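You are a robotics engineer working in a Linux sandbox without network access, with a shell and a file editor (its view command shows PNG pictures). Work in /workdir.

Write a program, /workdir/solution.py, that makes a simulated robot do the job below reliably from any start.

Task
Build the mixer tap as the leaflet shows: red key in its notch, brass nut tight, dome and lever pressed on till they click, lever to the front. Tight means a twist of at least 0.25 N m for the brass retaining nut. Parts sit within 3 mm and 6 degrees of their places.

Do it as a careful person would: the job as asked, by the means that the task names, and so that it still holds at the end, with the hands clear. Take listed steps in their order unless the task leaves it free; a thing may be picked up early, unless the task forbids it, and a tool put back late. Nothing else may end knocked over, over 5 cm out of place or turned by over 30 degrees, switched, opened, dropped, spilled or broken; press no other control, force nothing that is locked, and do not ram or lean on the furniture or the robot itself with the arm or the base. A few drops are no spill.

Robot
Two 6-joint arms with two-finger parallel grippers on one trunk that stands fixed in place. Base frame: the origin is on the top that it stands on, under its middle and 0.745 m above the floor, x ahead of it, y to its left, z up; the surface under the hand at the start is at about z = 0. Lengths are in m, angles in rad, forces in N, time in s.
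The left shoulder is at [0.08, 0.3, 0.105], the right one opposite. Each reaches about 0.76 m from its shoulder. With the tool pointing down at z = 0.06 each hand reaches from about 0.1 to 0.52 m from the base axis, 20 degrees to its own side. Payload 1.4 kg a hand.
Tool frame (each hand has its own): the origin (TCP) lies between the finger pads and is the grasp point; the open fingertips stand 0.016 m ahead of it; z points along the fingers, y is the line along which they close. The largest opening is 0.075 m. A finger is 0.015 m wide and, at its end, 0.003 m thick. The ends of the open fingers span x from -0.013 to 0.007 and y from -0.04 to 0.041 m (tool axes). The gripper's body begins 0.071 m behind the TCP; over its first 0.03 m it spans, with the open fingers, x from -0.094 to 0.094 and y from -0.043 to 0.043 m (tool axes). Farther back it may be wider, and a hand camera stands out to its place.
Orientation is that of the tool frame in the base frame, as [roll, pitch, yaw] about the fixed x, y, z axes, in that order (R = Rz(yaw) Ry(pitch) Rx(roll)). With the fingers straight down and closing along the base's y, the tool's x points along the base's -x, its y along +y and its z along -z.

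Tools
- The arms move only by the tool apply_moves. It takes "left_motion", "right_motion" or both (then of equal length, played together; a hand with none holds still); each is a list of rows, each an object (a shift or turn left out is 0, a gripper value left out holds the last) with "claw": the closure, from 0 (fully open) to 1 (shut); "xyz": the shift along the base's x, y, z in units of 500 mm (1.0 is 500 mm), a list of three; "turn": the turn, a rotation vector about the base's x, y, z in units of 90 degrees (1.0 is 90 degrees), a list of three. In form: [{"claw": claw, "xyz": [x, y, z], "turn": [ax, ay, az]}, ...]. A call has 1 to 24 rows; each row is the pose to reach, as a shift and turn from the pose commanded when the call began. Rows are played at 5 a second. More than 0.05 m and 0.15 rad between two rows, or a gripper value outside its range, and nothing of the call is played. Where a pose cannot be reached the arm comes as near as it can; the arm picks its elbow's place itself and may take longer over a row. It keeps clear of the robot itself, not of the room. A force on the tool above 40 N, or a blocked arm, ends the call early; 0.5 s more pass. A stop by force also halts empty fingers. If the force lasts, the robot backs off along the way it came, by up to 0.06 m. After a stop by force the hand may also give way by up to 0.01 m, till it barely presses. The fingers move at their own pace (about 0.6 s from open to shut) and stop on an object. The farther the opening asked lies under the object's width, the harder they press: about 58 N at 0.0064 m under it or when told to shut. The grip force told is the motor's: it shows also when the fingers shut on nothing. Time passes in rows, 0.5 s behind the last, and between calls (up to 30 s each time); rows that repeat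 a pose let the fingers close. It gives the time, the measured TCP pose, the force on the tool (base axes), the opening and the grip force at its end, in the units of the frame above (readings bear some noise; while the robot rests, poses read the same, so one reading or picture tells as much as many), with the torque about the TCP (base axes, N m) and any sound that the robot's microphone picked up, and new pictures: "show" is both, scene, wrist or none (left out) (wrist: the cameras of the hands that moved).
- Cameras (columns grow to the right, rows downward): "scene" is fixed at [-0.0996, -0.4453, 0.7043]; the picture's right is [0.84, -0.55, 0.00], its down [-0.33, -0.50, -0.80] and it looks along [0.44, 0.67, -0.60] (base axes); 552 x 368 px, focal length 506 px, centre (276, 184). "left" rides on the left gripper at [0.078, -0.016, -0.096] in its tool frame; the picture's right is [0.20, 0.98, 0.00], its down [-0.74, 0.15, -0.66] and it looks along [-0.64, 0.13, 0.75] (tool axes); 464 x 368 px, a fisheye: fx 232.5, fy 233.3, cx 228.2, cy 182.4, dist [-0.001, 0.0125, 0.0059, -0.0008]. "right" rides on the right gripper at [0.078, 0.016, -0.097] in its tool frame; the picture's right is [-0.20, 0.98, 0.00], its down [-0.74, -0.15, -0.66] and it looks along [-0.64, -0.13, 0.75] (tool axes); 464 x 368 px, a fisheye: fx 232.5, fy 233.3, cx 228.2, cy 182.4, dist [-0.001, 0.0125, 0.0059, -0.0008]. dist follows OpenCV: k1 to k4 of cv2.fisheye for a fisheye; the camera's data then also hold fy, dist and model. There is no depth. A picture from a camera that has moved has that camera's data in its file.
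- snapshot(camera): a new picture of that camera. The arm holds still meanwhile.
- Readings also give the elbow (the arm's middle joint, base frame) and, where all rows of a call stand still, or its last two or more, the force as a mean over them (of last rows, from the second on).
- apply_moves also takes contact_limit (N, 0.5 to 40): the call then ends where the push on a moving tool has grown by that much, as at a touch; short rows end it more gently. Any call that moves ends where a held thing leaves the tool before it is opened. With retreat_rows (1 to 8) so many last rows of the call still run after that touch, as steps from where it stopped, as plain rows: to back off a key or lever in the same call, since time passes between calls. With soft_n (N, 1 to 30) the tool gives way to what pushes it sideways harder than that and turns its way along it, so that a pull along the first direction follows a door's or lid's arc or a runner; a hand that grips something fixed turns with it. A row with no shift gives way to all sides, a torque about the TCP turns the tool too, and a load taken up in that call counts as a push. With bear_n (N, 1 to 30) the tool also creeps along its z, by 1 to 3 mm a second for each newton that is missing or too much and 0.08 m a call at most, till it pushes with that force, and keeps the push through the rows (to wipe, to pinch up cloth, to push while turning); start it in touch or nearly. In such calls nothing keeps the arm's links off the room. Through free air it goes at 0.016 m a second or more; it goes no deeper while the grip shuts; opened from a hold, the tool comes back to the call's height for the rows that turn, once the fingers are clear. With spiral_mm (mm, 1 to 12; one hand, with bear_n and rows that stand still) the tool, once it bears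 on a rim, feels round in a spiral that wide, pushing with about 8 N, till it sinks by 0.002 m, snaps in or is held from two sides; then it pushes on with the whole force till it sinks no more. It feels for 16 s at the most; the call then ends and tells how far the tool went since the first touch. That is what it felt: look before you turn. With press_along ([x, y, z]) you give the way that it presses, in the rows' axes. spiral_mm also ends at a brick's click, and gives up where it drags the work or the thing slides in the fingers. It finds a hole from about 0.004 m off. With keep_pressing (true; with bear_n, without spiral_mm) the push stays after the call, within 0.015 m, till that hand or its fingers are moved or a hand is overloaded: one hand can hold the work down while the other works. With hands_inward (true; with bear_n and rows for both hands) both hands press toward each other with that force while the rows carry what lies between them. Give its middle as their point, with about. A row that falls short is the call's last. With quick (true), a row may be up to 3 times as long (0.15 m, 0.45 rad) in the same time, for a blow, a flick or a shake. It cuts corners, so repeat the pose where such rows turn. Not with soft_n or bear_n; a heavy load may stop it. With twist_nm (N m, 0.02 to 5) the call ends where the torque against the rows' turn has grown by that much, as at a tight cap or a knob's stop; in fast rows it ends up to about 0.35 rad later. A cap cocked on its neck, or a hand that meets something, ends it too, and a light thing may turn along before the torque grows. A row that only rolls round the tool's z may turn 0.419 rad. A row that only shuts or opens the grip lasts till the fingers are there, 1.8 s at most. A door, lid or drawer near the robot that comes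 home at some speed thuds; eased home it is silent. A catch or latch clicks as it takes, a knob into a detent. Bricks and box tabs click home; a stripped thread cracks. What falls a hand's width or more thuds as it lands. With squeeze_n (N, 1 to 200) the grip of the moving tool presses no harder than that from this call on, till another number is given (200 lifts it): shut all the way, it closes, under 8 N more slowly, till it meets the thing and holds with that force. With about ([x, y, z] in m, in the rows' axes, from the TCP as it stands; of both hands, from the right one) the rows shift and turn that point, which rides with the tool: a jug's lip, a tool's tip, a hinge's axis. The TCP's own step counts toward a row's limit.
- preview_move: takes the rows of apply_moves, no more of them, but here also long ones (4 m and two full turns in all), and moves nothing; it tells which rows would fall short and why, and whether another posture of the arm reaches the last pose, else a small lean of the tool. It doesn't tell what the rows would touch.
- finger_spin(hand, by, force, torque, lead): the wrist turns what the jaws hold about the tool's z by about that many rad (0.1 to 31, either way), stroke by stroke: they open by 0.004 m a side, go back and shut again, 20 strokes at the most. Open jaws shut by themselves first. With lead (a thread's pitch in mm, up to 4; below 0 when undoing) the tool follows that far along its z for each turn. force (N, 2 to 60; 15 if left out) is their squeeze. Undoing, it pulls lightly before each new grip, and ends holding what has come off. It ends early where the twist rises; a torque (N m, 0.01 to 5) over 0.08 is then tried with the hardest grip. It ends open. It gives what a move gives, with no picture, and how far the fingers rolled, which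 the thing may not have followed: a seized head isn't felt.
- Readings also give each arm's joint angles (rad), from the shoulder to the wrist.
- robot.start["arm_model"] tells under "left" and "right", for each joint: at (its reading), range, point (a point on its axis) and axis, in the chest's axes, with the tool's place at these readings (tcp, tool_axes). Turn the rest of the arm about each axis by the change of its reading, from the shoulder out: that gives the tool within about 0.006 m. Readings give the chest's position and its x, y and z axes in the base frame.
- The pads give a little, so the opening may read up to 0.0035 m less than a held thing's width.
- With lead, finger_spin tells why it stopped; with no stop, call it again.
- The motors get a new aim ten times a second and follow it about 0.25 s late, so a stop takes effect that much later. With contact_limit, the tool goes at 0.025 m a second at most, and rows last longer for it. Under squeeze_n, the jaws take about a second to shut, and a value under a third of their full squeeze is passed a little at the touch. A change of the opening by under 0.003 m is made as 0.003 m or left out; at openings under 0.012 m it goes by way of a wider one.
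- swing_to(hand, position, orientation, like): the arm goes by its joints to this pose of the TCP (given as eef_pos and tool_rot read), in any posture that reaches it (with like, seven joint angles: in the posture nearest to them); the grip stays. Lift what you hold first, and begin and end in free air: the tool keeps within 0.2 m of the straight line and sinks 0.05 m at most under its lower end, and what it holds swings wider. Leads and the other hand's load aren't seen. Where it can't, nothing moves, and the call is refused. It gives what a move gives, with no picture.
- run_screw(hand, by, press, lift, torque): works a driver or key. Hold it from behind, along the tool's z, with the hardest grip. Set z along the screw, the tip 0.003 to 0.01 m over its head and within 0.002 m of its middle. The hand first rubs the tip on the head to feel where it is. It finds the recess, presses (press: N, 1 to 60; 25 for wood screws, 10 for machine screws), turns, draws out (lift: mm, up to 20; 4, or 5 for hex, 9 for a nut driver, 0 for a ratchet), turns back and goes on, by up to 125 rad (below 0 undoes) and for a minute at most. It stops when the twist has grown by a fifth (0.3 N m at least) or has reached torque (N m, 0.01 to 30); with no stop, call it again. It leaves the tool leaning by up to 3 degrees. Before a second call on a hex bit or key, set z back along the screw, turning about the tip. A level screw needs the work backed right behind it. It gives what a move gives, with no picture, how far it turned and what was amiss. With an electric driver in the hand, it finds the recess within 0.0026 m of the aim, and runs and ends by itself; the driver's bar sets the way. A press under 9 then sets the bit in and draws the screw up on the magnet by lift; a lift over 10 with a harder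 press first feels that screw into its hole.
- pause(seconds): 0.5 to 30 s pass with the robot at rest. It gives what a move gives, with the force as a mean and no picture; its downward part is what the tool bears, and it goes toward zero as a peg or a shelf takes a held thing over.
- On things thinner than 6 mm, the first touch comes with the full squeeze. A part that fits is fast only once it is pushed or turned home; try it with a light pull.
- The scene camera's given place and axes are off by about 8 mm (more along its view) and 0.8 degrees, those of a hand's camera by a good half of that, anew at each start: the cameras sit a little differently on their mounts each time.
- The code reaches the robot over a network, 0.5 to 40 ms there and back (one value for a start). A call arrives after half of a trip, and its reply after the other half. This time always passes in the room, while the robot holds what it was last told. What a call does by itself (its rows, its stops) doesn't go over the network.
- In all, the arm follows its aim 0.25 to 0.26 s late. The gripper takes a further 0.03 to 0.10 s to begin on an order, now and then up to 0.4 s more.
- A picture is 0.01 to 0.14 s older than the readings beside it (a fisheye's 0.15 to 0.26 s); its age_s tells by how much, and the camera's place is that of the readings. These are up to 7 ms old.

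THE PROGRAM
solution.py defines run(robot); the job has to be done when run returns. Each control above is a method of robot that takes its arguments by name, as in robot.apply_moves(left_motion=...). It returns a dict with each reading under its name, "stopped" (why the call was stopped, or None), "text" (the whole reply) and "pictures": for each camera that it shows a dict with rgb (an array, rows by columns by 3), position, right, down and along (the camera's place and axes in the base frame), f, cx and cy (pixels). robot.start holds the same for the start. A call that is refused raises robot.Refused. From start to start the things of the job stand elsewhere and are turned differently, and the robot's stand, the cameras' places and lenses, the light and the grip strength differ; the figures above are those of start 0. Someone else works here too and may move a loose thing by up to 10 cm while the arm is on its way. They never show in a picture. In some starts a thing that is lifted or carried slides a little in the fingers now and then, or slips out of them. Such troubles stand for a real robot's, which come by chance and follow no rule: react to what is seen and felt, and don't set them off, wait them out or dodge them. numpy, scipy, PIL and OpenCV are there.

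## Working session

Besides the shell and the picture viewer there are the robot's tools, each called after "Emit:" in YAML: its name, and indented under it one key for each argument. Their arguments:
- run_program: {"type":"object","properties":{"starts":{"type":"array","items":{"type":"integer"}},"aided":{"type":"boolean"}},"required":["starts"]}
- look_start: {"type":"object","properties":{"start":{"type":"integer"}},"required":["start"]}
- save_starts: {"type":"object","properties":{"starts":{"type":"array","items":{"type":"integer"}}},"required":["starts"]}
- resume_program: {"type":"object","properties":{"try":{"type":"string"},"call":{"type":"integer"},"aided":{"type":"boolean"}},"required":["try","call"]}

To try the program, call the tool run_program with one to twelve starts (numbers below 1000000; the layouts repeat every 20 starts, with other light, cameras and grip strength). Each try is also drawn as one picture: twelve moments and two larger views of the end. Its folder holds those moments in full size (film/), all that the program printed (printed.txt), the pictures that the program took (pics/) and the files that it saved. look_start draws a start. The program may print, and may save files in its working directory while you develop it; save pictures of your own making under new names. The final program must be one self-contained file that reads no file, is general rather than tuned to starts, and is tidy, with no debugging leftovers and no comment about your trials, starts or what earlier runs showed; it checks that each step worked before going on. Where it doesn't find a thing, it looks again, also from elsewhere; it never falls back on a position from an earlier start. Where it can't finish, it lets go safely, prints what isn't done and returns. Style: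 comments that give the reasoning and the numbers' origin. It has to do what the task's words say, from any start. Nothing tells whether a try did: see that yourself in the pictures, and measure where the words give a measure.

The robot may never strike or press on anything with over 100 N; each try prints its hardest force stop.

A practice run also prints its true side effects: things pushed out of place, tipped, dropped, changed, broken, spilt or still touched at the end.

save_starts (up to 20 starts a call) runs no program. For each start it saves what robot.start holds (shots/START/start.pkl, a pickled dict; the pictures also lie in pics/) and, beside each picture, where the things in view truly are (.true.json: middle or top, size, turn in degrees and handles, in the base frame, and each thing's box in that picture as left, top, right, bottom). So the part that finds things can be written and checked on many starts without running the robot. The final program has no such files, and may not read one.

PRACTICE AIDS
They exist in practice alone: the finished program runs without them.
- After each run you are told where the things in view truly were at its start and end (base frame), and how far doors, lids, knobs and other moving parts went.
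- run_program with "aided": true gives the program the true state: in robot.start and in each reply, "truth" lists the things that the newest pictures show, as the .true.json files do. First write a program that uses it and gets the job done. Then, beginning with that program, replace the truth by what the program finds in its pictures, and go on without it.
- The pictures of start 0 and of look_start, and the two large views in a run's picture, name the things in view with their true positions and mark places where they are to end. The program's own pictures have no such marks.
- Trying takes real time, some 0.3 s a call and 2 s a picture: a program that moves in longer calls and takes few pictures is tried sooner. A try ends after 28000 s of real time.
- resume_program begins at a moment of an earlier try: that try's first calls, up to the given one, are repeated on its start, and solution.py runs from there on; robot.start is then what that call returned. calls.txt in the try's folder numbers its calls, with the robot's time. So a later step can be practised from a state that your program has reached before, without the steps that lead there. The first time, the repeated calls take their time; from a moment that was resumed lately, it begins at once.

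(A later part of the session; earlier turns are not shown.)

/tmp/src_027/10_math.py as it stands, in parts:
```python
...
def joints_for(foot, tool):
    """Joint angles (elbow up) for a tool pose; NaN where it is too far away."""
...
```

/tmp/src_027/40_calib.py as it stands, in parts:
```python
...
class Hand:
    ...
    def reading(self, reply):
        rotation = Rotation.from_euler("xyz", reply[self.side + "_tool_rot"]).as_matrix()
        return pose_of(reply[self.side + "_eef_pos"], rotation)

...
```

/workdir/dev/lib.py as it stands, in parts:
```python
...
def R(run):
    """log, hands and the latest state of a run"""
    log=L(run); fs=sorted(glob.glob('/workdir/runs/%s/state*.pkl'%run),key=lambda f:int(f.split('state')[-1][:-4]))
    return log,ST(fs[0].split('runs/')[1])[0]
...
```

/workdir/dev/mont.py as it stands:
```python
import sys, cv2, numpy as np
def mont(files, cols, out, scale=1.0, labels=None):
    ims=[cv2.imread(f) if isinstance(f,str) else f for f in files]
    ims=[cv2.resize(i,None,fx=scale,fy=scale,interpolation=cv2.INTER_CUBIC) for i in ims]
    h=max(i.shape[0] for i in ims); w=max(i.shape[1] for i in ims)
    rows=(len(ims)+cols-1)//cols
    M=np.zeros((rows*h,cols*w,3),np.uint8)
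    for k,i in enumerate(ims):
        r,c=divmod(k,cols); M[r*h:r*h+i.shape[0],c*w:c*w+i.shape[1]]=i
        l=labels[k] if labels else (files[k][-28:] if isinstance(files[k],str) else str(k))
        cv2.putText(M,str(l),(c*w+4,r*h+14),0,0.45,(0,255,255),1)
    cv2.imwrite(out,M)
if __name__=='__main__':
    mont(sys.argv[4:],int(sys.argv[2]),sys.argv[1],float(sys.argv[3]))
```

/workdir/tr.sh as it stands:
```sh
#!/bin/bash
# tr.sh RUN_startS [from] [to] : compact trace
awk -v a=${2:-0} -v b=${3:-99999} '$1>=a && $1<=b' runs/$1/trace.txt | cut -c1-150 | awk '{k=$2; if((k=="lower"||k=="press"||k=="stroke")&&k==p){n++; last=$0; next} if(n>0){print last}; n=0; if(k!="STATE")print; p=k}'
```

```bash
cd /workdir; ./tr.sh 027_start19 | tail -40; grep -n "force passed\|stopped" runs/027_start19/calls.txt | head -20; tail -30 runs/027_start19/calls.txt | cut -c1-220
```

```text
32 tap [325.8 148.9 144.9 0 0 25.1] 0.59
32 find spout [479.5 441.2 18.7 12 -15.8 -112.5] 0.50 1.00 T([0.396, 0.476, 0.037], -113.0, 16, -0.036)
32 find cartridge [464.2 -53.8 13.5 -0 -0 -95] 0.56 2.089639 T([0.462, -0.054, 0.043], -96.0, 0, 0.009)
32 find nut [459.1 -153.8 12.4 -0 -0 -135] 0.79 1.00 T([0.459, -0.154, 0.016], -146.0, 0, 0.009)
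32 find dome [342.9 -145.7 11.6 0 0 45] 0.60 1.00 T([0.342, -0.147, 0.023], -88.0, 0, 0.009)
32 find lever [369.7 -56.2 10.6 0 0 -88] 0.57 1.00 T([0.328, -0.057, 0.025], -88.0, 0, 0.009)
32 plan spout left 3.16 16.00 True
36 see spout [-0.5 -3.1 -1 -1.1 0.6 0.1] 0.60 T([0.396, 0.476, 0.037], -113.0, 16, -0.036)
39 see spout [0 -0.2 0.1 -0.1 -0.1 -0] 0.62 T([0.396, 0.476, 0.037], -113.0, 16, -0.036)
43 see spout [0.1 -0 0.1 -0 -0.1 0] 0.63 T([0.396, 0.476, 0.037], -113.0, 16, -0.036)
46 held [-0.1 0.5 -0.5 0.5 -0.3 0.6] 0.64 T([0.379, 0.479, 0.073], -113.0, 15, 0.001)
49 held [0 0.1 0.2 -0 0.1 -0.7] 0.66 T([0.37, 0.077, 0.219], 26.0, 2, 0.17)
49 see tap [-1.6 -3.8 -0.5 -0.3 0.1 -0.1] 0.67
55 held [-0.1 0.1 0.1 0.1 0 0.1] 0.66 T([0.358, 0.073, 0.2], 25.0, 0, 0.153)
55 see tap [1.6 0.4 0.4 0.1 -0 0.1] 0.71
58 held [-0.2 -0 0.2 0 0.1 -0] 0.62 T([0.36, 0.072, 0.194], 25.0, 0, 0.147)
58 see tap [-0 0.5 -0.1 -0.1 -0.1 0] 0.76
61 lower [0.7 -0.1 2.3 -0.2 -0.1 -0.2] [2.9 -1.7 -2] T([0.359, 0.073, 0.191], 24.0, 1, 0.144)
89 lower [-0.2 0.2 -74.1 -0.3 -0.1 0] [0.9 2.7 3.2] T([0.36, 0.075, 0.115], 25.0, 0, 0.069)
90 press [-0.1 0.2 -74.3 -0.3 -0.1 0] [-0.7 3.1 3.9] 0.00 T([0.36, 0.075, 0.115], 25.0, 0, 0.069)
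96 press [-1 -0.2 -75.6 0.1 0.3 -0.1] [0.6 4.5 14.5] 10.00 T([0.36, 0.075, 0.115], 25.0, 0, 0.069)
100 see tap [-0.8 -1.2 -1.1 0.1 0.2 -0.2] 0.69
100 on tap spout [-0.3 0.6 -74.3 1.2 -0.1 -0.8] 0.60 T([0.36, 0.075, 0.114], 25.0, 1, 0.067)
100 plan cartridge left 7.16 36.00 True
103 see cartridge [2.4 0.4 -1 0 -0.5 0.7] 0.10 T([0.462, -0.054, 0.043], -96.0, 0, 0.009)
103 setback the cartridge is not where it was
106 !! stopped in row 4 (left hand): the force on the tool passed its limit at 40 N (the readings  
106 setback stopped in row 4 (left hand): the force on the tool passed its limit at 40 N (the readings are from after the stop)
109 !! stopped in row 5 (left hand): the force on the tool passed its limit at 40 N (the readings  
109 setback stopped in row 5 (left hand): the force on the tool passed its limit at 40 N (the readings are from after the stop)
112 !! stopped in row 3 (left hand): the force on the tool passed its limit at 40 N (the readings  
112 setback stopped in row 3 (left hand): the force on the tool passed its limit at 40 N (the readings are from after the stop)
115 !! stopped in row 5 (left hand): the force on the tool passed its limit at 40 N (the readings  
115 setback stopped in row 5 (left hand): the force on the tool passed its limit at 40 N (the readings are from after the stop)
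118 !! stopped in row 3 (left hand): the force on the tool passed its limit at 40 N (the readings  
118 setback stopped in row 3 (left hand): the force on the tool passed its limit at 40 N (the readings are from after the stop)
121 !! stopped in row 3 (left hand): the force on the tool passed its limit at 40 N (the readings  
121 setback stopped in row 3 (left hand): the force on the tool passed its limit at 40 N (the readings are from after the stop)
124 !! stopped in row 2 (left hand): the force on the tool passed its limit at 40 N (the readings  
97 161.2 s apply_moves
98 162.3 s apply_moves
99 164.3 s apply_moves
100 165.2 s apply_moves
101 167.4 s apply_moves
102 170.6 s apply_moves
103 171.5 s apply_moves
104 172.4 s apply_moves
105 173.5 s apply_moves
106 174.7 s apply_moves
107 175.4 s apply_moves
108 176.5 s apply_moves
109 178.0 s apply_moves
110 178.7 s apply_moves
111 179.8 s apply_moves
112 181.2 s apply_moves
113 181.9 s apply_moves
114 182.8 s apply_moves
115 184.4 s apply_moves
116 185.2 s apply_moves
117 186.1 s apply_moves
118 187.5 s apply_moves
119 188.3 s apply_moves
120 189.2 s apply_moves
121 190.6 s apply_moves
122 191.3 s apply_moves
123 192.3 s apply_moves
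124 193.2 s apply_moves
125 194.2 s apply_moves
126 199.1 s apply_moves
```

```bash
cd /workdir; cat > dev/a19.py <<'E'
exec(open('/workdir/dev/lib.py').read())
log,hands=R('027_start19')
h=hands['left']
for i in range(99,127):
    r=log[i][2]
    rows=log[i][1].get('left_motion') or []
    print(i,len(rows),np.round(r['left_eef_pos'],3),np.round(np.degrees(r['left_tool_rot'])),np.round(joints_for(h.foot,h.reading(r)),2),r['left_contact_force'],r['left_moment'],(r['stopped'] or '')[:30])
print(log[106][2]['text'])
E
OMP_NUM_THREADS=1 python3 dev/a19.py; cat runs/027_start19/printed.txt
```

```text
99 7 [0.327 0.134 0.215] [173.  21.  90.] [-0.54  0.02 -0.13 -0.2  -0.24 -0.97] [-2.0, 1.6, -3.3] [0.02, -0.06, -0.04] 
100 2 [0.327 0.134 0.215] [173.  21.  90.] [-0.54  0.03 -0.13 -0.2  -0.24 -0.97] [0.1, 0.8, -0.7] [0.04, -0.06, -0.01] 
101 2 [0.327 0.134 0.215] [173.  21.  90.] [-0.54  0.03 -0.14 -0.19 -0.25 -0.97] [0.0, 1.2, 0.2] [0.02, 0.01, 0.01] 
102 12 [ 0.47  -0.059  0.15 ] [173.  40.  81.] [-0.62  0.91 -1.09 -0.29 -0.54 -0.94] [6.1, -3.6, 2.1] [0.08, -0.02, -0.04] 
103 2 [ 0.467 -0.056  0.14 ] [175.  39.  82.] [-0.62  0.9  -1.04 -0.3  -0.54 -0.94] [-6.1, 3.7, -4.3] [-0.05, -0.11, -0.05] 
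104 1 [ 0.476 -0.064  0.164] [169.  42.  78.] [-0.61  0.9  -1.12 -0.32 -0.55 -0.94] [0.2, -0.2, -0.2] [-0.07, -0.1, 0.0] 
105 2 [ 0.474 -0.062  0.153] [172.  41.  80.] [-0.61  0.92 -1.12 -0.29 -0.55 -0.94] [5.4, -3.9, 2.1] [0.02, 0.0, -0.02] 
106 6 [ 0.482 -0.067  0.163] [168.  42.  77.] [-0.61  0.91 -1.11 -0.35 -0.56 -0.94] [7.6, -5.4, 3.8] [0.09, 0.06, 0.04] stopped in row 4 (left hand): 
107 1 [ 0.481 -0.066  0.147] [171.  41.  79.] [-0.61  0.93 -1.1  -0.34 -0.56 -0.94] [8.1, -6.1, 3.2] [0.06, 0.1, 0.05] 
108 2 [ 0.481 -0.066  0.158] [169.  42.  78.] [-0.61  0.9  -1.09 -0.35 -0.56 -0.94] [5.2, -3.7, 2.9] [0.05, 0.02, -0.03] 
109 5 [ 0.481 -0.066  0.173] [167.  43.  77.] [-0.61  0.9  -1.12 -0.34 -0.57 -0.94] [7.3, -5.2, 3.7] [0.04, 0.02, 0.01] stopped in row 5 (left hand): 
110 1 [ 0.479 -0.065  0.161] [169.  42.  78.] [-0.61  0.91 -1.12 -0.33 -0.57 -0.94] [8.8, -6.2, 3.7] [0.05, 0.1, 0.04] 
111 2 [ 0.478 -0.064  0.168] [169.  43.  78.] [-0.61  0.89 -1.1  -0.33 -0.57 -0.94] [2.9, -2.6, 1.1] [0.03, 0.05, 0.0] 
112 5 [ 0.478 -0.063  0.158] [170.  42.  79.] [-0.61  0.91 -1.1  -0.33 -0.57 -0.94] [1.6, -1.9, -3.5] [0.02, 0.07, 0.02] stopped in row 3 (left hand): 
113 1 [ 0.474 -0.061  0.162] [171.  42.  79.] [-0.61  0.89 -1.09 -0.32 -0.57 -0.93] [9.7, -5.9, 4.1] [0.05, 0.05, -0.02] 
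114 2 [ 0.476 -0.062  0.164] [170.  42.  79.] [-0.61  0.89 -1.08 -0.33 -0.57 -0.93] [9.9, -7.6, 3.6] [0.04, 0.08, 0.01] 
115 5 [ 0.472 -0.062  0.19 ] [167.  44.  76.] [-0.61  0.85 -1.12 -0.32 -0.58 -0.93] [-8.6, 5.5, -5.7] [-0.09, -0.06, -0.06] stopped in row 5 (left hand): 
116 1 [ 0.474 -0.062  0.188] [167.  44.  77.] [-0.61  0.87 -1.14 -0.3  -0.58 -0.93] [1.9, -2.0, 0.8] [0.0, 0.02, -0.02] 
117 2 [ 0.474 -0.062  0.188] [167.  44.  77.] [-0.61  0.87 -1.14 -0.3  -0.58 -0.93] [2.3, -1.8, -0.4] [-0.02, 0.03, 0.0] 
118 3 [ 0.472 -0.06   0.206] [164.  45.  75.] [-0.6   0.81 -1.08 -0.34 -0.58 -0.93] [6.0, -3.6, 4.6] [0.07, 0.06, 0.01] stopped in row 3 (left hand): 
119 1 [ 0.473 -0.06   0.194] [166.  44.  76.] [-0.6   0.84 -1.09 -0.33 -0.58 -0.93] [9.0, -5.8, 3.8] [0.07, 0.03, -0.03] 
120 2 [ 0.472 -0.06   0.191] [167.  44.  77.] [-0.6   0.84 -1.09 -0.33 -0.58 -0.93] [8.6, -6.0, 3.6] [0.04, 0.08, 0.02] 
121 3 [ 0.477 -0.064  0.213] [162.  45.  73.] [-0.6   0.84 -1.15 -0.33 -0.59 -0.93] [6.0, -4.1, 3.6] [0.05, 0.05, -0.02] stopped in row 3 (left hand): 
122 1 [ 0.475 -0.062  0.205] [164.  45.  74.] [-0.6   0.84 -1.13 -0.33 -0.59 -0.93] [-3.5, 3.1, -3.5] [-0.04, -0.07, 0.01] 
123 2 [ 0.475 -0.062  0.205] [164.  45.  74.] [-0.6   0.84 -1.13 -0.33 -0.59 -0.93] [-4.0, 2.7, -2.7] [-0.02, -0.02, -0.01] 
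124 2 [ 0.474 -0.061  0.192] [167.  44.  76.] [-0.6   0.85 -1.11 -0.32 -0.59 -0.93] [8.2, -5.6, 4.3] [0.03, 0.09, 0.01] stopped in row 2 (left hand): 
125 2 [ 0.473 -0.061  0.222] [161.  46.  73.] [-0.6   0.81 -1.14 -0.33 -0.59 -0.93] [-5.5, 3.7, -4.6] [-0.09, -0.11, -0.04] 
126 22 [0.314 0.503 0.241] [160.  13. 117.] [ 0.69 -0.02 -0.16 -0.13 -0.29 -1.7 ] [-0.3, -2.3, -2.3] [0.03, 0.05, 0.13] 
time_s: 174.7
left_eef_pos: [0.482, -0.0666, 0.1633]
left_tool_rot: [2.927, 0.738, 1.344]
left_contact_force: [7.6, -5.4, 3.8]
left_moment: [0.09, 0.06, 0.04]
left_gripper_width: 0.0431
left_grip_force: 0.2
left_joint angles: [0.611, 0.904, 0.0, 0.464, 1.222, 1.014, -0.941]
left_elbow: [0.2459, 0.1691, 0.2681]
right_eef_pos: [0.3088, -0.5007, 0.2401]
right_tool_rot: [-2.789, 0.232, -2.054]
right_contact_force: [-0.5, 0.4, -0.5]
right_moment: [0.02, 0.02, 0.01]
right_gripper_width: 0.075
right_grip_force: 0.2
right_joint angles: [-0.695, -0.04, 0.0, 1.428, 1.443, 1.285, -1.695]
right_elbow: [0.067, -0.306, 0.3692]
left joints allow a turn about the tool's z of: [1.047, 0.0]
chest position: [0.0, -0.0001, 0.105]
chest axes: [[1.0, 0.0, 0.0], [0.0, 1.0, 0.0], [0.0, 0.0, 1.0]]
stops so far: 1, the hardest at 40 N
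stopped in row 4 (left hand): the force on the tool passed its limit at 40 N (the readings are from after the stop); the commanded pose is now the measured one
Setback: the cartridge is not where it was
Setback: stopped in row 4 (left hand): the force on the tool passed its limit at 40 N (the readings are from after the stop)
Setback: stopped in row 5 (left hand): the force on the tool passed its limit at 40 N (the readings are from after the stop)
Setback: stopped in row 3 (left hand): the force on the tool passed its limit at 40 N (the readings are from after the stop)
Setback: stopped in row 5 (left hand): the force on the tool passed its limit at 40 N (the readings are from after the stop)
Setback: stopped in row 3 (left hand): the force on the tool passed its limit at 40 N (the readings are from after the stop)
Setback: stopped in row 3 (left hand): the force on the tool passed its limit at 40 N (the readings are from after the stop)
While giving up: stopped in row 2 (left hand): the force on the tool passed its limit at 40 N (the readings are from after the stop)
Not done: cartridge, nut, dome, lever.
real 581 s
```

```bash
cd /workdir; ./tr.sh 027_start8 | head -120 | cut -c1-170; cat runs/027_start8/printed.txt
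```

```text
32 tap [390.8 203.9 144.8 0 0 -14.9] 0.40
32 find spout [437 531.8 17.4 16.7 1.6 10.6] 0.37 1.00 T([0.455, 0.445, 0.037], 12.0, 16, -0.036)
37 find spout [441.8 531.1 14.8 15 -2.3 11.5] 0.39 1.00 T([0.455, 0.445, 0.037], 12.0, 16, -0.036)
37 find cartridge [456.9 -0.5 11.7 -0 -0 -90] 0.53 0.8726024 T([0.453, 0.0, 0.043], -90.0, 0, 0.009)
37 find nut [455.8 -90.3 11 0 0 45] 0.71 1.00 T([0.455, -0.09, 0.016], -90.0, 0, 0.009)
37 find dome [357.2 -89.8 9.5 -0 -0 -135] 0.51 1.00 T([0.355, -0.09, 0.023], -90.0, 0, 0.009)
37 find lever [386.7 0.2 9.9 -0 -0 -90.4] 0.40 1.00 T([0.344, 0.0, 0.025], -90.0, 0, 0.009)
37 plan lever aside 7.21
40 see lever [2.4 -0.3 -2.4 0 0 0.4] 0.62 T([0.344, 0.0, 0.025], -90.0, 0, 0.009)
43 see lever [-0.6 0.1 1 0 0 0.2] 0.55 T([0.344, 0.0, 0.025], -90.0, 0, 0.009)
49 see lever [0.4 0.1 0.2 0 0 -0.1] 0.45 T([0.344, 0.0, 0.025], -90.0, 0, 0.009)
52 held [-0.9 -0.4 -0.1 -0 -2.8 0.1] 0.58 T([0.344, -0.002, 0.069], -91.0, 1, 0.052)
54 held [0.8 -0.3 -0.6 0.1 1.3 0.6] 0.48 T([0.161, -0.045, 0.074], -2.0, 2, 0.056)
57 lower [-0.3 -1.1 5.3 -0.4 0.1 0.1] [-0.7 -0.7 -1.6] T([0.157, -0.044, 0.023], 0.0, 1, 0.006)
61 lower [-0.8 -0.3 -0.6 -0 0 -0] [1.3 2.7 3.8] T([0.157, -0.044, 0.016], 0.0, 1, 0.0)
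64 plan spout left 3.05 24.00 True
69 see spout [-2.5 -1.8 2.7 0 2.6 0.2] 0.41 T([0.455, 0.445, 0.037], 12.0, 16, -0.036)
73 see spout [-0.8 0.6 0.5 1.5 1.7 1.1] 0.47 T([0.455, 0.445, 0.037], 12.0, 16, -0.036)
76 see spout [-0.3 0.2 0.2 -0.2 1.4 -3.9] 0.48 T([0.455, 0.445, 0.037], 12.0, 16, -0.036)
80 held [0.2 0.1 0.1 -0 -0.3 0] 0.40 T([0.454, 0.429, 0.069], 12.0, 16, -0.005)
82 held [0.4 0.1 -0.5 0 -0.1 0] 0.50 T([0.377, 0.134, 0.222], -10.0, 2, 0.174)
82 see tap [0.8 -2.1 -0.9 -0 0 -0.8] 0.55
87 held [0.4 -0 -0.2 -0.1 0.2 0] 0.45 T([0.375, 0.125, 0.202], -12.0, 1, 0.155)
87 see tap [-0.5 0.6 -0.1 -0.2 -0.2 0.1] 0.54
90 held [-0.4 -0.1 0.4 -0.1 0.2 0.1] 0.45 T([0.374, 0.125, 0.195], -12.0, 1, 0.148)
90 see tap [0.3 0.4 0.1 0.1 -0 0.1] 0.60
92 lower [-0.9 0.4 1.5 -0.1 0.2 0.2] [-4.4 0.6 -6.1] T([0.374, 0.127, 0.192], -12.0, 1, 0.144)
119 lower [-0.4 -0.5 -74.7 0 -0.3 0.1] [0.8 1.3 3.3] T([0.375, 0.126, 0.115], -12.0, 0, 0.069)
120 press [-0.4 0.4 -74.3 0 -0.3 0.2] [-2.6 0.4 1.7] 0.00 T([0.375, 0.126, 0.115], -12.0, 0, 0.069)
126 press [-0.3 -1.1 -75.4 -0.3 -0 -0.1] [-6.1 0.8 10.4] 10.00 T([0.375, 0.126, 0.115], -12.0, 0, 0.069)
130 see tap [0 -0.4 -0.2 0.2 0.2 -0.2] 0.52
130 on tap spout [-0.1 0.5 -76 2.2 -0.1 4.8] 0.51 T([0.373, 0.126, 0.114], -12.0, 1, 0.067)
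133 see tap [1.1 1.4 -0.2 0 -0.2 -0.5] 0.69
133 spout yaw 3.50 0.58
146 see tap [0.3 0.6 -0.5 0 -0 0] 0.67
146 spout yaw 0.08 0.52
146 plan cartridge left 3.84 32.00 True
149 see cartridge [0.2 -2.3 2.2 -2.8 -0.6 0.9] 0.63 T([0.453, 0.0, 0.043], -90.0, 0, 0.009)
153 see cartridge [-0 -0.1 0 -0.5 -0 1.5] 0.57 T([0.453, 0.0, 0.043], -90.0, 0, 0.009)
156 see cartridge [-0.3 -0.6 -1.1 0.9 -0.3 0.3] 0.46 T([0.453, 0.0, 0.043], -90.0, 0, 0.009)
161 held [-0.2 -0.2 0.1 0 -0.2 -0] 0.51 T([0.452, 0.002, 0.09], -87.0, 1, 0.056)
163 held [-0.3 0.2 0 0 -0.8 -0] 0.46 T([0.392, 0.202, 0.197], -16.0, 4, 0.163)
163 see tap [1 0.9 -0.7 -0.2 -0 0.3] 0.51
165 held [-0.4 0.1 0.1 -0 -0.6 0] 0.43 T([0.392, 0.205, 0.186], -15.0, 4, 0.151)
165 see tap [-0.3 0.1 -0.1 0 -0.2 -0.5] 0.48
168 held [-0.1 0.1 -0.1 -0 -0.5 0] 0.45 T([0.392, 0.204, 0.179], -16.0, 4, 0.144)
168 see tap [-0.3 -0.3 0.2 0 -0 -0.2] 0.48
170 lower [0.2 -0.1 4.2 -0 -0.1 -0.2] [-0.2 0.5 -0.4] T([0.392, 0.205, 0.178], -16.0, 4, 0.143)
174 lower [-0.2 -0.4 -9.5 -0 0 0.1] [1.1 -0.4 0.4] T([0.392, 0.204, 0.164], -16.0, 5, 0.129)
175 press [-0.2 -0 -10.9 -0.1 0.2 0.1] [0.8 -0.7 1.1] 0.00 T([0.392, 0.204, 0.163], -16.0, 5, 0.128)
194 press [-1.2 -0 -28.1 -0.1 0.3 -0.2] [-5.9 -0.1 27.8] 20.00 T([0.391, 0.204, 0.152], -16.0, 3, 0.118)
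198 see tap [-0.1 -1.1 0.1 0.1 0.1 0] 0.45
198 on tap cartridge [-0.1 -0.1 -37.1 -0.2 -0.2 1] 0.34 T([0.391, 0.204, 0.152], -16.0, 3, 0.118)
198 plan nut left 3.96 28.00 True
199 setback the left arm finds no clear way
230 find nut [456.4 -90.3 11.2 0 0 45] 0.76 1.00 T([0.455, -0.09, 0.016], -90.0, 0, 0.009)
230 find dome [358.2 -90.2 8.8 -0 -0 -135] 0.48 1.00 T([0.355, -0.09, 0.023], -90.0, 0, 0.009)
230 find lever [160.4 -3 -0.5 0 0 -2] 0.42 1.00 T([0.157, -0.044, 0.016], 0.0, 0, 0.0)
230 plan nut left 3.97 28.00 True
234 see nut [-0.2 -0.9 2.6 0 0 0] 0.65 T([0.455, -0.09, 0.016], -90.0, 0, 0.009)
238 see nut [-0.4 -0.4 -0 0 0 0] 0.49 T([0.455, -0.09, 0.016], -90.0, 0, 0.009)
242 see nut [-0.2 -0.4 -0.4 0 0 0] 0.55 T([0.455, -0.09, 0.016], -90.0, 0, 0.009)
245 held [0.2 -0 0.1 -0 -0.2 0] 0.59 T([0.454, -0.088, 0.066], -90.0, 0, 0.059)
247 held [-0.2 0.1 0 0 -0.8 -0] 0.63 T([0.391, 0.203, 0.194], -76.0, 1, 0.187)
247 see tap [-0.8 -0.1 -0.3 0 -0.4 -0.1] 0.42
253 held [-0.2 0.2 0.2 0 -0.3 0] 0.61 T([0.392, 0.207, 0.185], -76.0, 0, 0.178)
253 see tap [-0.4 -1.3 -0.1 -0 -0.1 -0.2] 0.42
256 held [-0.2 0.1 0.1 -0 -0.2 0] 0.58 T([0.39, 0.206, 0.176], -76.0, 1, 0.169)
256 see tap [-0.2 -0.2 -0.2 -0.1 0.1 -0] 0.42
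257 lower [1.2 0.4 24 -0.3 -0.1 0] [-4.4 0.5 -4.7] T([0.39, 0.206, 0.174], -77.0, 0, 0.167)
268 lower [0.3 -0.3 1.4 -0.5 -0.2 -0.2] [0 -0.9 3.6] T([0.391, 0.206, 0.152], -77.0, 0, 0.145)
269 dab [-0.6 -0.2 0.9 0.2 0.1 0] [2.3 0.6 5.4] [-0.25 1] T([0.391, 0.206, 0.151], -76.0, 2, 0.143)
270 dab [0.4 0.2 1 0.2 0.1 0.2] [3.5 -0.5 5.6] [-0.25 1.25] T([0.391, 0.206, 0.151], -77.0, 3, 0.143)
271 dab [0.6 0.2 1 -0.6 -0.2 0] [2.4 -0.7 5.2] [-0.5 1.5] T([0.391, 0.206, 0.151], -77.0, 2, 0.143)
272 dab [-0.4 0.1 1 -0.2 -0.1 0] [2.6 0.4 5.6] [-0.5 1.5] T([0.391, 0.206, 0.151], -77.0, 3, 0.143)
273 dab [-0.5 0.2 1.1 -0.3 -0.1 -0.2] [2.1 0 4.5] [-0.5 1.75] T([0.391, 0.206, 0.151], -77.0, 2, 0.143)
274 dab [0.9 0.7 0.7 0.4 0.1 0] [2.4 -1.3 5.8] [0.5 -1.75] T([0.391, 0.206, 0.151], -77.0, 3, 0.142)
275 dab [-0.6 0.3 0.8 0.2 0.1 -0] [2.4 0.3 3.6] [0.5 -1.75] T([0.391, 0.206, 0.151], -77.0, 3, 0.143)
276 dab [-0.7 0.3 0.7 0.6 0.2 -0.1] [1.4 -0.2 4.6] [0.5 -1.75] T([0.39, 0.206, 0.151], -77.0, 3, 0.142)
277 dab [-0.2 0.1 0.6 -0 0 0] [1.2 -0.2 4.8] [0.5 -1.75] T([0.391, 0.206, 0.151], -77.0, 3, 0.142)
278 dab [0.1 -1.6 0.7 0.3 0.1 0.1] [3.7 -1.1 6.9] [0.5 -1.75] T([0.392, 0.205, 0.151], -77.0, 3, 0.142)
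279 dab [0.2 0.2 0.5 -0.2 -0.1 0.2] [2.8 -0.4 8.3] [-0.5 2] T([0.391, 0.206, 0.151], -77.0, 3, 0.142)
280 dab [0.2 0.1 0.4 -0.3 -0 -0.2] [1.6 -0.7 6.2] [-0.5 2] T([0.391, 0.206, 0.151], -77.0, 3, 0.142)
281 dab [-0.3 0.2 0.6 -0.5 -0.1 -0.1] [2.3 0.2 4.5] [-0.5 2] T([0.391, 0.206, 0.151], -77.0, 3, 0.143)
282 dab [0 0.4 0.5 -0.5 -0.1 -0] [3.3 -0.7 4.4] [-0.5 2.25] T([0.39, 0.206, 0.151], -77.0, 3, 0.142)
283 dab [-0.5 0.6 0.8 -0.3 -0.1 -0.1] [2.8 0.6 3.6] [-0.5 2.25] T([0.39, 0.206, 0.151], -77.0, 3, 0.142)
284 dab [-0.3 0.9 0.7 -0 -0.1 0] [1.9 -0.6 3.6] [-0.5 2.25] T([0.39, 0.206, 0.151], -77.0, 2, 0.143)
285 dab [-0.4 1.1 0.6 -0.3 -0.1 0] [2.5 -1 3.7] [-0.5 2.25] T([0.39, 0.206, 0.151], -77.0, 1, 0.143)
286 dab [0.1 1 0.7 0.5 0.2 0.1] [0.4 -0.3 0.8] [1.25 -1.75] T([0.39, 0.206, 0.151], -77.0, 2, 0.143)
287 dab [0.7 1.1 0.7 0.8 0.4 0.1] [1.1 -0.2 3.8] [1.25 -1.75] T([0.39, 0.206, 0.151], -77.0, 2, 0.143)
288 dab [0.9 1.1 0.8 0.1 0.1 0.1] [3.2 -0.8 6.2] [1.25 -1.75] T([0.39, 0.206, 0.151], -77.0, 1, 0.143)
289 dab [1.2 -0.4 0.4 0.4 0.2 0.1] [2.1 -0.9 6.8] [1.25 -1.75] T([0.391, 0.205, 0.151], -77.0, 2, 0.143)
290 dab [0.2 -0.6 0.5 0.6 0.1 -0.3] [0.9 -0.1 5.6] [1 -2.25] T([0.391, 0.206, 0.151], -77.0, 2, 0.143)
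291 dab [0.2 -0.9 0.6 0.1 -0.2 -0.1] [0.4 0.4 6.4] [1 -2.25] T([0.391, 0.205, 0.151], -77.0, 2, 0.143)
292 dab [0.8 1.2 0.7 -0.3 -0.2 0.2] [3.7 -1.1 6.8] [-0.75 2.5] T([0.39, 0.206, 0.151], -77.0, 1, 0.143)
293 dab [0.2 0.7 0.3 -0.3 -0.2 0.2] [0.6 0.3 6.1] [-0.75 2.5] T([0.39, 0.206, 0.151], -77.0, 1, 0.143)
294 dab [0.3 0.9 0.5 -0.4 -0.2 -0] [5 -1.5 6] [-0.75 2.5] T([0.39, 0.206, 0.151], -77.0, 1, 0.143)
295 dab [-0.8 1 0.7 -0.1 -0.1 -0.1] [2.8 -0.4 3.8] [-1 2.5] T([0.39, 0.206, 0.151], -77.0, 1, 0.143)
296 dab [-0.5 0.8 0.5 0.4 0.1 0] [1.3 0.9 4.9] [1 -2.5] T([0.39, 0.206, 0.151], -77.0, 2, 0.143)
297 dab [0.5 -0.6 0.5 0.7 0.2 0.1] [2.5 -0.4 5.6] [1 -2.5] T([0.391, 0.205, 0.15], -77.0, 2, 0.142)
298 dab [0.3 -0.8 0.5 0.1 0.1 -0.2] [1 0.1 6.7] [1 -2.5] T([0.391, 0.205, 0.151], -77.0, 2, 0.143)
299 dab [0.4 -0.9 0.4 0.3 0.2 0] [0.4 0.5 4.9] [1 -2.5] T([0.391, 0.205, 0.15], -77.0, 2, 0.143)
300 dab [0.1 -0.6 0.4 -0.5 0 0.1] [1.4 -0.6 5.4] [-0.75 2.75] T([0.391, 0.205, 0.15], -77.0, 2, 0.143)
301 dab [0.5 0.4 0.4 -1 -0.2 0.2] [4.6 -1.7 5.5] [-0.75 2.75] T([0.39, 0.206, 0.151], -77.0, 1, 0.143)
302 dab [-0 0.3 0.3 -0 -0.1 -0.3] [2.4 -0.6 3.3] [-0.75 2.75] T([0.39, 0.206, 0.15], -78.0, 2, 0.142)
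303 dab [-0.2 0.3 0.4 -0.7 -0.2 0.2] [2.2 0.2 4.6] [-0.75 2.75] T([0.39, 0.206, 0.151], -77.0, 1, 0.143)
304 dab [-0.2 0.6 0.3 -0.2 -0 -0] [3.7 -0.6 3.7] [-0.75 2.75] T([0.39, 0.206, 0.15], -77.0, 2, 0.142)
305 dab [-0.1 1.1 0.3 -0.3 -0.2 0.1] [3 -1 2.6] [-0.75 2.75] T([0.39, 0.206, 0.151], -77.0, 2, 0.143)
306 dab [-0.3 0.8 0.4 0.5 0.1 -0.1] [0.7 0.1 3.6] [1 -2.5] T([0.39, 0.206, 0.151], -77.0, 2, 0.143)
307 dab [0.4 0.6 0.6 0.6 0.3 0] [1.2 -1 3.6] [1 -2.5] T([0.39, 0.206, 0.151], -77.0, 2, 0.143)
308 dab [0.2 -0.1 0.4 0.5 0.1 0] [0.1 -0.3 3.7] [1 -2.5] T([0.391, 0.206, 0.151], -77.0, 2, 0.143)
308 setback the nut hangs on an edge, 10 mm over its seat
326 tap [392.7 207.1 143.2 0 0 -15.6] 0.36
329 tap [392.6 207.1 143.2 0 0 -15.6] 0.36
332 tap [392.6 207.1 143.2 0 0 -15.6] 0.36
337 tap [392.1 207.4 144 0 0 -15.9] 0.31
340 find dome [358.7 -89.8 7.7 -0 -0 -135] 0.47 1.00 T([0.355, -0.09, 0.023], -90.0, 0, 0.009)
340 find lever [159.7 -3 -1 0 0 -1.2] 0.45 1.00 T([0.157, -0.044, 0.016], 0.0, 0, 0.0)
342 held [-0.2 0.1 0.4 0 0.8 -0] 0.62 T([0.39, 0.208, 0.197], -77.0, 2, 0.189)
342 see tap [0.7 -2.8 -0.4 0.2 -0 0.2] 0.44
Setback: the left arm finds no clear way
Setback: the nut hangs on an edge, 10 mm over its seat
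Setback: the nut turns without getting tight
Setback: the nut turns without getting tight
Setback: the nut turns without getting tight
Setback: the tap is nowhere to be seen
Setback: the tap is nowhere to be seen
Not done: nut, dome, lever.
real 3523 s
```

```bash
cd /workdir; ./tr.sh 027_start6 | tail -42 | cut -c1-170; cat runs/027_start6/printed.txt
```

```text
222 lower [0.1 -0.1 -9.6 0.2 -0 0] [3.4 -1.4 2] T([0.372, 0.142, 0.167], -45.0, 1, 0.133)
223 press [0.2 -0.3 -9.7 0 -0 -0] [0.2 0 0.2] 0.00 T([0.372, 0.142, 0.167], -45.0, 1, 0.133)
242 press [-0.5 -1.4 -41.3 -0.3 0.6 -0.2] [-2.8 1.9 20] 20.00 T([0.372, 0.142, 0.143], -45.0, 1, 0.109)
246 see tap [0.4 0.3 -0.5 0.1 -0.1 0.2] 0.54
246 on tap cartridge [-0.2 0.1 -34.3 -0 -0.5 1.2] 0.64 T([0.372, 0.141, 0.143], -45.0, 1, 0.109)
246 plan nut right 5.92 40.00 True
250 see nut [-1.9 0.7 1.4 0 0 0] 0.74 T([0.443, -0.18, 0.016], -24.0, 0, 0.009)
254 see nut [-0.2 -0.1 0.1 0 0 0] 0.68 T([0.443, -0.18, 0.016], -24.0, 0, 0.009)
258 see nut [0 -0 -0.3 0 0 0] 0.53 T([0.443, -0.18, 0.016], -24.0, 0, 0.009)
261 held [0.6 -0.4 -0.5 0 0 -0] 0.75 T([0.439, -0.182, 0.059], -24.0, 1, 0.052)
263 held [0.2 -0.2 -0.7 0.1 -0.6 -0.1] 0.66 T([0.377, 0.141, 0.195], 6.0, 1, 0.188)
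263 see tap [-1.8 2.9 4.4 -0.3 -0.2 -0.4] 0.62
269 held [0.1 -0 0 0.1 0.5 -0.1] 0.72 T([0.374, 0.145, 0.186], 5.0, 0, 0.179)
269 see tap [-0.2 -0.1 -0 -0.1 0.1 -0] 0.56
272 held [0 0 -0 0.1 0 -0] 0.70 T([0.374, 0.145, 0.177], 6.0, 0, 0.17)
272 see tap [1.5 -1.1 -0.3 0 0.1 -0.2] 0.56
278 lower [-0.2 0.1 21.1 -0.2 -0.2 -0] [2 2.7 1.9] T([0.374, 0.145, 0.171], 5.0, 0, 0.164)
285 lower [-1.5 1.1 5.7 0.3 0.4 0.1] [3.7 4 3.2] T([0.377, 0.146, 0.156], 5.0, 1, 0.149)
286 dab [2.8 -1.7 -0.9 -0.4 -0.8 0] [1.9 3.2 1.9] [0.25 0] T([0.373, 0.142, 0.149], 5.0, 1, 0.142)
287 press [-0.6 0 -0.8 -0.1 -0.2 0] [2.5 3.7 1] 0.00 T([0.374, 0.143, 0.149], 5.0, 0, 0.142)
293 press [-0.1 -0.5 -4.1 -0 -0.2 -0] [-1.4 -2.1 6.2] 7.50 T([0.373, 0.143, 0.147], 5.0, 0, 0.14)
297 see tap [-2 -1.1 -1.6 -0.2 -0.1 0.1] 0.58
297 on tap nut [0.1 -0.3 -3.8 0.5 0.3 0] 0.66 T([0.373, 0.143, 0.147], 5.0, 0, 0.14)
297 strokes left [24 112.5]
302 see tap [1.6 -0.6 -1.5 0.2 0.4 0.5] 0.50
305 see tap [-0.2 -0.1 0.3 -0.1 0 0] 0.52
312 stroke 112.30 [-5.3 -0.6 -0.5] [0.12 -0.24 0.12] T([0.373, 0.143, 0.147], -108.0, 0, 0.14)
369 stroke 1445.05 [3.2 0.5 2.2] [-0.06 0.37 -0.22] T([0.374, 0.142, 0.141], -3.0, 0, 0.134)
377 twist [0 0.2 0.55] 0.36 T([0.374, 0.142, 0.141], -3.0, 0, 0.134)
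382 see tap [1.7 1.3 -0.4 -0.1 0.2 0] 0.54
382 on tap nut [-0.7 -0.3 -9.8 0.3 -0.6 -0] 0.57 T([0.374, 0.142, 0.141], -3.0, 0, 0.134)
382 plan dome left 4.42 28.00 True
385 see dome [-1.6 -0.9 5.1 0 0 0] 0.51 T([0.336, -0.198, 0.023], -91.0, 0, 0.009)
390 see dome [-0.1 0.2 -0.2 0 0 0] 0.49 T([0.336, -0.198, 0.023], -91.0, 0, 0.009)
393 see dome [-0.2 0.2 -0.2 0 0 0] 0.52 T([0.336, -0.198, 0.023], -91.0, 0, 0.009)
395 setback the left arm cannot reach along that way
409 tap [195.5 133.4 143.7 0 0 135.2] 0.24
409 setback the tap is nowhere to be seen
422 tap [205.2 138.8 143.9 0 0 136.2] 0.20
422 setback the tap is nowhere to be seen
427 tap [364.9 -165.2 143.6 0 0 -1] 0.26
427 setback the right arm finds no clear way
Setback: the left arm cannot reach along that way
Setback: the tap is nowhere to be seen
Setback: the tap is nowhere to be seen
Setback: the right arm finds no clear way
numpy/linalg/_linalg.py:2431: RuntimeWarning: invalid value encountered in det
  r = _umath_linalg.det(a, signature=signature)
Traceback (most recent call last):
  File "scipy/spatial/transform/_rotation.pyx", line 1159, in scipy.spatial.transform._rotation.Rotation.from_matrix
numpy.linalg.LinAlgError: SVD did not converge

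real 1325 s
```

```bash
cd /workdir; awk '$1<=110' runs/027_start7/trace.txt | cut -c1-160 | head -90
```

```text
32 tap [362.5 131.4 145.1 0 0 8] 0.55
32 find spout [281 480.7 16.1 12 13.2 93.8] 0.55 1.00 T([0.369, 0.49, 0.037], 94.0, 16, -0.036)
32 find cartridge [434.1 -43.1 13.6 -0 -0 -90] 0.56 1.9467821 T([0.433, -0.043, 0.043], -88.0, 0, 0.009)
32 find nut [444.7 -111.3 12.4 0 0 135] 0.79 1.00 T([0.445, -0.112, 0.016], 36.0, 0, 0.009)
32 find dome [338.2 -135.8 11.7 0 0 45] 0.56 1.00 T([0.338, -0.137, 0.023], -88.0, 0, 0.009)
32 find lever [364.8 -45.8 11.4 0 0 -88] 0.50 1.00 T([0.324, -0.047, 0.025], -88.0, 0, 0.009)
32 plan spout left 0.93 20.00 True
35 see spout [-1.6 -0.1 2 -0.2 0.7 -2] 0.63 T([0.369, 0.49, 0.037], 94.0, 16, -0.036)
38 see spout [-0 0.5 -0.4 -0.5 -0.3 -0.4] 0.54 T([0.369, 0.49, 0.037], 94.0, 16, -0.036)
42 see spout [-0.4 -0 0.1 0.1 0.2 0.3] 0.59 T([0.369, 0.49, 0.037], 94.0, 16, -0.036)
45 held [-0 0.2 -0.2 -0.1 -0.3 -0.8] 0.64 T([0.379, 0.49, 0.077], 94.0, 17, 0.001)
45 STATE taken
47 held [0.4 0 -0.2 -0.3 0.2 -1] 0.62 T([0.378, 0.063, 0.209], 10.0, 1, 0.161)
47 see tap [-0.2 -2.9 -0.4 -0.4 -0.1 0.1] 0.60
50 held [0.1 0.1 -0.1 0.2 0.1 0.7] 0.62 T([0.376, 0.05, 0.199], 9.0, 0, 0.153)
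50 see tap [0.1 0.7 0.3 -0.2 0 0] 0.60
52 held [-0.3 0.1 0.2 -0.1 -0 0] 0.64 T([0.375, 0.05, 0.194], 9.0, 1, 0.147)
52 see tap [0.5 0.5 -0.1 0.1 0 0.2] 0.63
58 lower [0.3 -1.2 3.8 -0.1 -0.1 0.1] [4.8 -1.6 0.4] T([0.378, 0.051, 0.193], 10.0, 1, 0.146)
59 lower [2.4 -4.1 1 -0.8 -0.4 -0.2] [2.2 -1.4 -0.9] T([0.388, 0.047, 0.17], 15.0, 14, 0.099)
60 lower [2.5 -3.2 -2 -0.9 -0.4 -0.2] [3.9 -2.6 -0.7] T([0.388, 0.046, 0.167], 15.0, 14, 0.097)
61 lower [2.5 -2.9 -2.4 -0.8 -0.6 -0.2] [6.2 -4.5 1.7] T([0.387, 0.046, 0.167], 15.0, 14, 0.096)
62 lower [2.3 -2.6 -3.7 -0.8 -0.6 -0.3] [5.1 -3 0] T([0.387, 0.046, 0.166], 15.0, 14, 0.095)
63 lower [2.3 -2.5 -4.7 -0.4 -0.9 -0.1] [4.3 -3.2 0.2] T([0.387, 0.046, 0.164], 15.0, 14, 0.093)
64 lower [2.2 -2.4 -6 -0.3 -0.7 0.1] [0.9 -1.6 -2.8] T([0.388, 0.046, 0.164], 15.0, 14, 0.093)
65 lower [2 -2.5 -6.2 -0.6 -0.6 0.2] [4 -4.5 2.3] T([0.388, 0.046, 0.164], 15.0, 14, 0.093)
66 lower [2 -1.9 -6.5 -0.5 -0.7 0.1] [0.4 -2.9 -0.1] T([0.388, 0.046, 0.164], 15.0, 14, 0.093)
67 dab [1.6 -1.8 -6.5 -0.2 -0.1 -0.3] [4.9 -3.8 4] [0 0] T([0.387, 0.046, 0.164], 15.0, 14, 0.093)
68 dab [1.4 -1.6 -6.9 -0.3 -0.4 -0.3] [4.3 -3.1 2.9] [0 0] T([0.387, 0.046, 0.164], 15.0, 14, 0.094)
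69 dab [1.1 -1 -6.9 -0.1 -0.1 -0.3] [5.1 -3.9 4] [0 0] T([0.387, 0.047, 0.164], 15.0, 13, 0.095)
70 dab [0.8 -0.8 -7.1 -0.2 -0.1 -0.2] [5.4 -5.3 3] [-0.25 0.25] T([0.387, 0.047, 0.165], 15.0, 13, 0.097)
71 dab [0.5 -0.5 -7.4 -0.5 -0.3 -0] [4.1 -3.8 2.3] [-0.25 0.5] T([0.387, 0.047, 0.166], 15.0, 12, 0.098)
72 dab [-0.2 0.4 -7.4 0 0.1 -0.1] [5.1 -2.8 3.9] [-0.5 0.75] T([0.387, 0.047, 0.166], 15.0, 12, 0.099)
73 dab [-0 0.7 -7.7 -0.2 -0.3 -0.1] [5.5 -3.6 2.1] [-0.75 1.5] T([0.386, 0.048, 0.166], 15.0, 11, 0.101)
74 dab [-0.4 1 -7.9 -0.2 -0.3 -0] [3.7 -4.9 1] [-1 1.75] T([0.386, 0.048, 0.167], 15.0, 11, 0.102)
75 dab [-0.4 1.2 -7.6 0.5 0.6 0] [5.9 -3.3 3.3] [-0.75 -1] T([0.387, 0.048, 0.167], 15.0, 11, 0.102)
76 dab [-0.6 1 -7.8 0.6 -0.2 -0] [7 -3 1.6] [-0.75 -1] T([0.386, 0.048, 0.167], 15.0, 10, 0.102)
77 dab [-1 1 -8.1 0.2 -0.3 -0.1] [5.5 -2.9 2] [-0.75 -1] T([0.386, 0.048, 0.167], 15.0, 10, 0.104)
78 dab [-0.8 1.1 -8 0.5 0.3 0.2] [4.2 -3.6 1.6] [-0.75 -1] T([0.386, 0.049, 0.168], 15.0, 10, 0.104)
79 dab [-0.9 0.5 -8.1 0.3 0.1 0.1] [7.6 -3.1 2.7] [-0.75 -1] T([0.386, 0.049, 0.168], 15.0, 9, 0.105)
80 dab [-1.9 -0.9 -8.3 0.2 0.1 -0] [8 -2.9 4.7] [-0.75 -1.25] T([0.386, 0.049, 0.168], 15.0, 9, 0.106)
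81 dab [-1.2 0.3 -8.6 0 -0.3 0.2] [4.5 -2.4 1.9] [-0.5 -1.5] T([0.386, 0.049, 0.168], 15.0, 9, 0.107)
82 lower [0.1 -0 -9 -0.2 -0.5 0.2] [4.2 -0.8 2.8] T([0.386, 0.049, 0.168], 15.0, 8, 0.107)
83 lower [0.1 0.1 -9.5 -0.1 -0.5 0.3] [1.8 -1.1 3.6] T([0.386, 0.049, 0.168], 15.0, 8, 0.107)
84 dab [-0.6 -0.7 -9.4 0.2 0.8 0.1] [3.9 -1.5 6.5] [0.5 -1.25] T([0.386, 0.05, 0.169], 15.0, 8, 0.108)
85 dab [-0.6 0 -10.3 -0.3 -0.1 0.1] [4.2 -1.7 4] [-0.75 1.25] T([0.386, 0.05, 0.168], 15.0, 7, 0.109)
86 dab [-0.7 0.3 -11 0.5 0.7 -0] [3.8 -0.6 4.1] [1 -1.25] T([0.386, 0.05, 0.169], 15.0, 7, 0.11)
87 dab [-1.2 -0.2 -11.3 0.2 0.4 -0] [4.2 -1.8 4.6] [1 -1.25] T([0.385, 0.051, 0.168], 15.0, 7, 0.111)
88 dab [-1.2 0.2 -11.7 0.6 0.8 -0] [6.7 -2.6 3.1] [1 -1.25] T([0.385, 0.051, 0.168], 15.0, 6, 0.111)
89 lower [0.5 1 -15.6 -0.2 -0.4 0.2] [2.6 -1.1 1.1] T([0.384, 0.051, 0.166], 15.0, 5, 0.112)
90 lower [-0.3 -0.1 -16.2 -0.3 -0.4 -0.1] [-0.5 1.5 1.3] T([0.384, 0.051, 0.166], 15.0, 5, 0.112)
91 lower [0.6 1.1 -16.3 -0.3 -0.4 0.2] [3 -0.8 7.2] T([0.384, 0.051, 0.166], 15.0, 5, 0.112)
91 STATE in
92 press [-0.6 0.1 -16.5 0 -0.1 -0.1] [-4.7 4.1 -0.7] 0.00 T([0.385, 0.051, 0.166], 15.0, 5, 0.112)
93 press [-0.4 0.2 -16.6 0.2 0.1 -0] [-0.1 1.9 6.6] 2.50 T([0.385, 0.051, 0.166], 15.0, 5, 0.112)
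94 press [-0.2 0.1 -16.9 0.2 0 -0] [1.5 0.6 11.5] 5.00 T([0.385, 0.051, 0.166], 15.0, 5, 0.112)
95 press [-0.2 0.3 -16.9 0.2 0 -0] [0.8 0.2 10.3] 5.00 T([0.385, 0.051, 0.166], 15.0, 5, 0.112)
96 press [-0 0 -17.7 -0 -0.1 -0] [0.1 0.4 9.6] 5.00 T([0.384, 0.052, 0.166], 15.0, 4, 0.112)
97 press [0.1 0.2 -18 0 -0.1 -0.1] [0.2 0.1 13.9] 7.50 T([0.384, 0.052, 0.165], 15.0, 4, 0.112)
101 see tap [-0.6 -0.3 -0.6 0.2 0.2 -0.3] 0.47
101 on tap spout [-0.2 0.8 -78.6 0.9 -0.5 3.5] 0.32 T([0.384, 0.052, 0.165], 15.0, 4, 0.112)
101 STATE fitted
105 see tap [-1.3 6.6 0.2 0.2 -0.2 0.2] 0.47
105 spout yaw 69.90 0.21
105 setback the spout does not show where it was
```

```bash
cd /workdir; ./tr.sh 027_start0 0 130 | cut -c1-170; cat runs/027_start0/printed.txt
```

```text
32 tap [381.4 266.9 144.5 0 0 -67] 0.50
32 find spout [448.2 459.3 11 2.5 -1.1 -89.6] 0.40 1.00 T([0.364, 0.46, 0.055], -90.0, 0, 0.009)
32 find cartridge [324.8 58.2 11.8 0 0 -65] 0.42 1.1844398 T([0.322, 0.057, 0.044], -64.0, 4, 0.008)
32 find nut [456.8 -89.1 11 0 0 45] 0.70 1.00 T([0.455, -0.09, 0.016], -90.0, 0, 0.009)
32 find dome [356.9 -89.7 9.2 -0 -0 -135] 0.43 1.00 T([0.355, -0.09, 0.023], -90.0, 0, 0.009)
32 find lever [383.6 1.7 7.2 0 0 -89.2] 0.32 1.00 T([0.344, 0.0, 0.025], -90.0, 0, 0.009)
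36 find lever [386.8 2.9 10.9 0 0 -89.4] 0.41 1.00 T([0.344, 0.0, 0.025], -90.0, 0, 0.009)
36 plan spout left 1.49 20.00 True
39 see spout [0.1 -1.9 0.1 -0.2 1.9 -1.4] 0.49 T([0.364, 0.46, 0.055], -90.0, 0, 0.009)
42 see spout [-1.4 0.1 1.2 -0.6 0.4 0.1] 0.43 T([0.364, 0.46, 0.055], -90.0, 0, 0.009)
46 see spout [1.7 0.4 -0.5 0.2 -0.5 -0.8] 0.36 T([0.364, 0.46, 0.055], -90.0, 0, 0.009)
53 held [1 0.3 -0.2 0 -2.4 -0.4] 0.45 T([0.362, 0.46, 0.089], -91.0, 3, 0.04)
54 !! stopped in row 4 (left hand): the held thing left the tool; the commanded pose is now the   
54 setback stopped in row 4 (left hand): the held thing left the tool
87 find cartridge [324.8 57.4 12.1 0 0 -65] 0.44 1.054372 T([0.322, 0.057, 0.044], -64.0, 4, 0.008)
87 find nut [457.3 -89.5 10.4 0 0 45] 0.73 1.00 T([0.455, -0.09, 0.016], -90.0, 0, 0.009)
87 find dome [357.8 -90.6 8.4 -0 -0 -135] 0.48 1.00 T([0.355, -0.09, 0.023], -90.0, 0, 0.009)
87 find spout [448.8 400.1 5.8 4 -4.4 -81.4] 0.23 1.00 T([0.36, 0.395, 0.054], 170.0, 90, 0.004)
92 find spout [448.8 400.1 5.8 4 -4.4 -81.4] 0.23 1.00 T([0.36, 0.395, 0.054], 170.0, 90, 0.004)
95 find spout [448.8 400.1 5.8 4 -4.4 -81.4] 0.23 1.00 T([0.36, 0.395, 0.054], 170.0, 90, 0.004)
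98 find spout [448.8 400.1 5.8 4 -4.4 -81.4] 0.23 1.00 T([0.36, 0.395, 0.054], 170.0, 90, 0.004)
101 find spout [448.8 400.1 5.8 4 -4.4 -81.4] 0.23 1.00 T([0.36, 0.395, 0.054], 170.0, 90, 0.004)
101 setback the spout cannot be made out
Setback: stopped in row 4 (left hand): the held thing left the tool
Setback: the spout cannot be made out
Setback: the spout cannot be made out
Setback: the spout cannot be made out
Setback: the spout cannot be made out
Setback: the spout cannot be made out
Setback: the spout cannot be made out
Not done: spout, cartridge, nut, dome, lever.
real 2771 s
```

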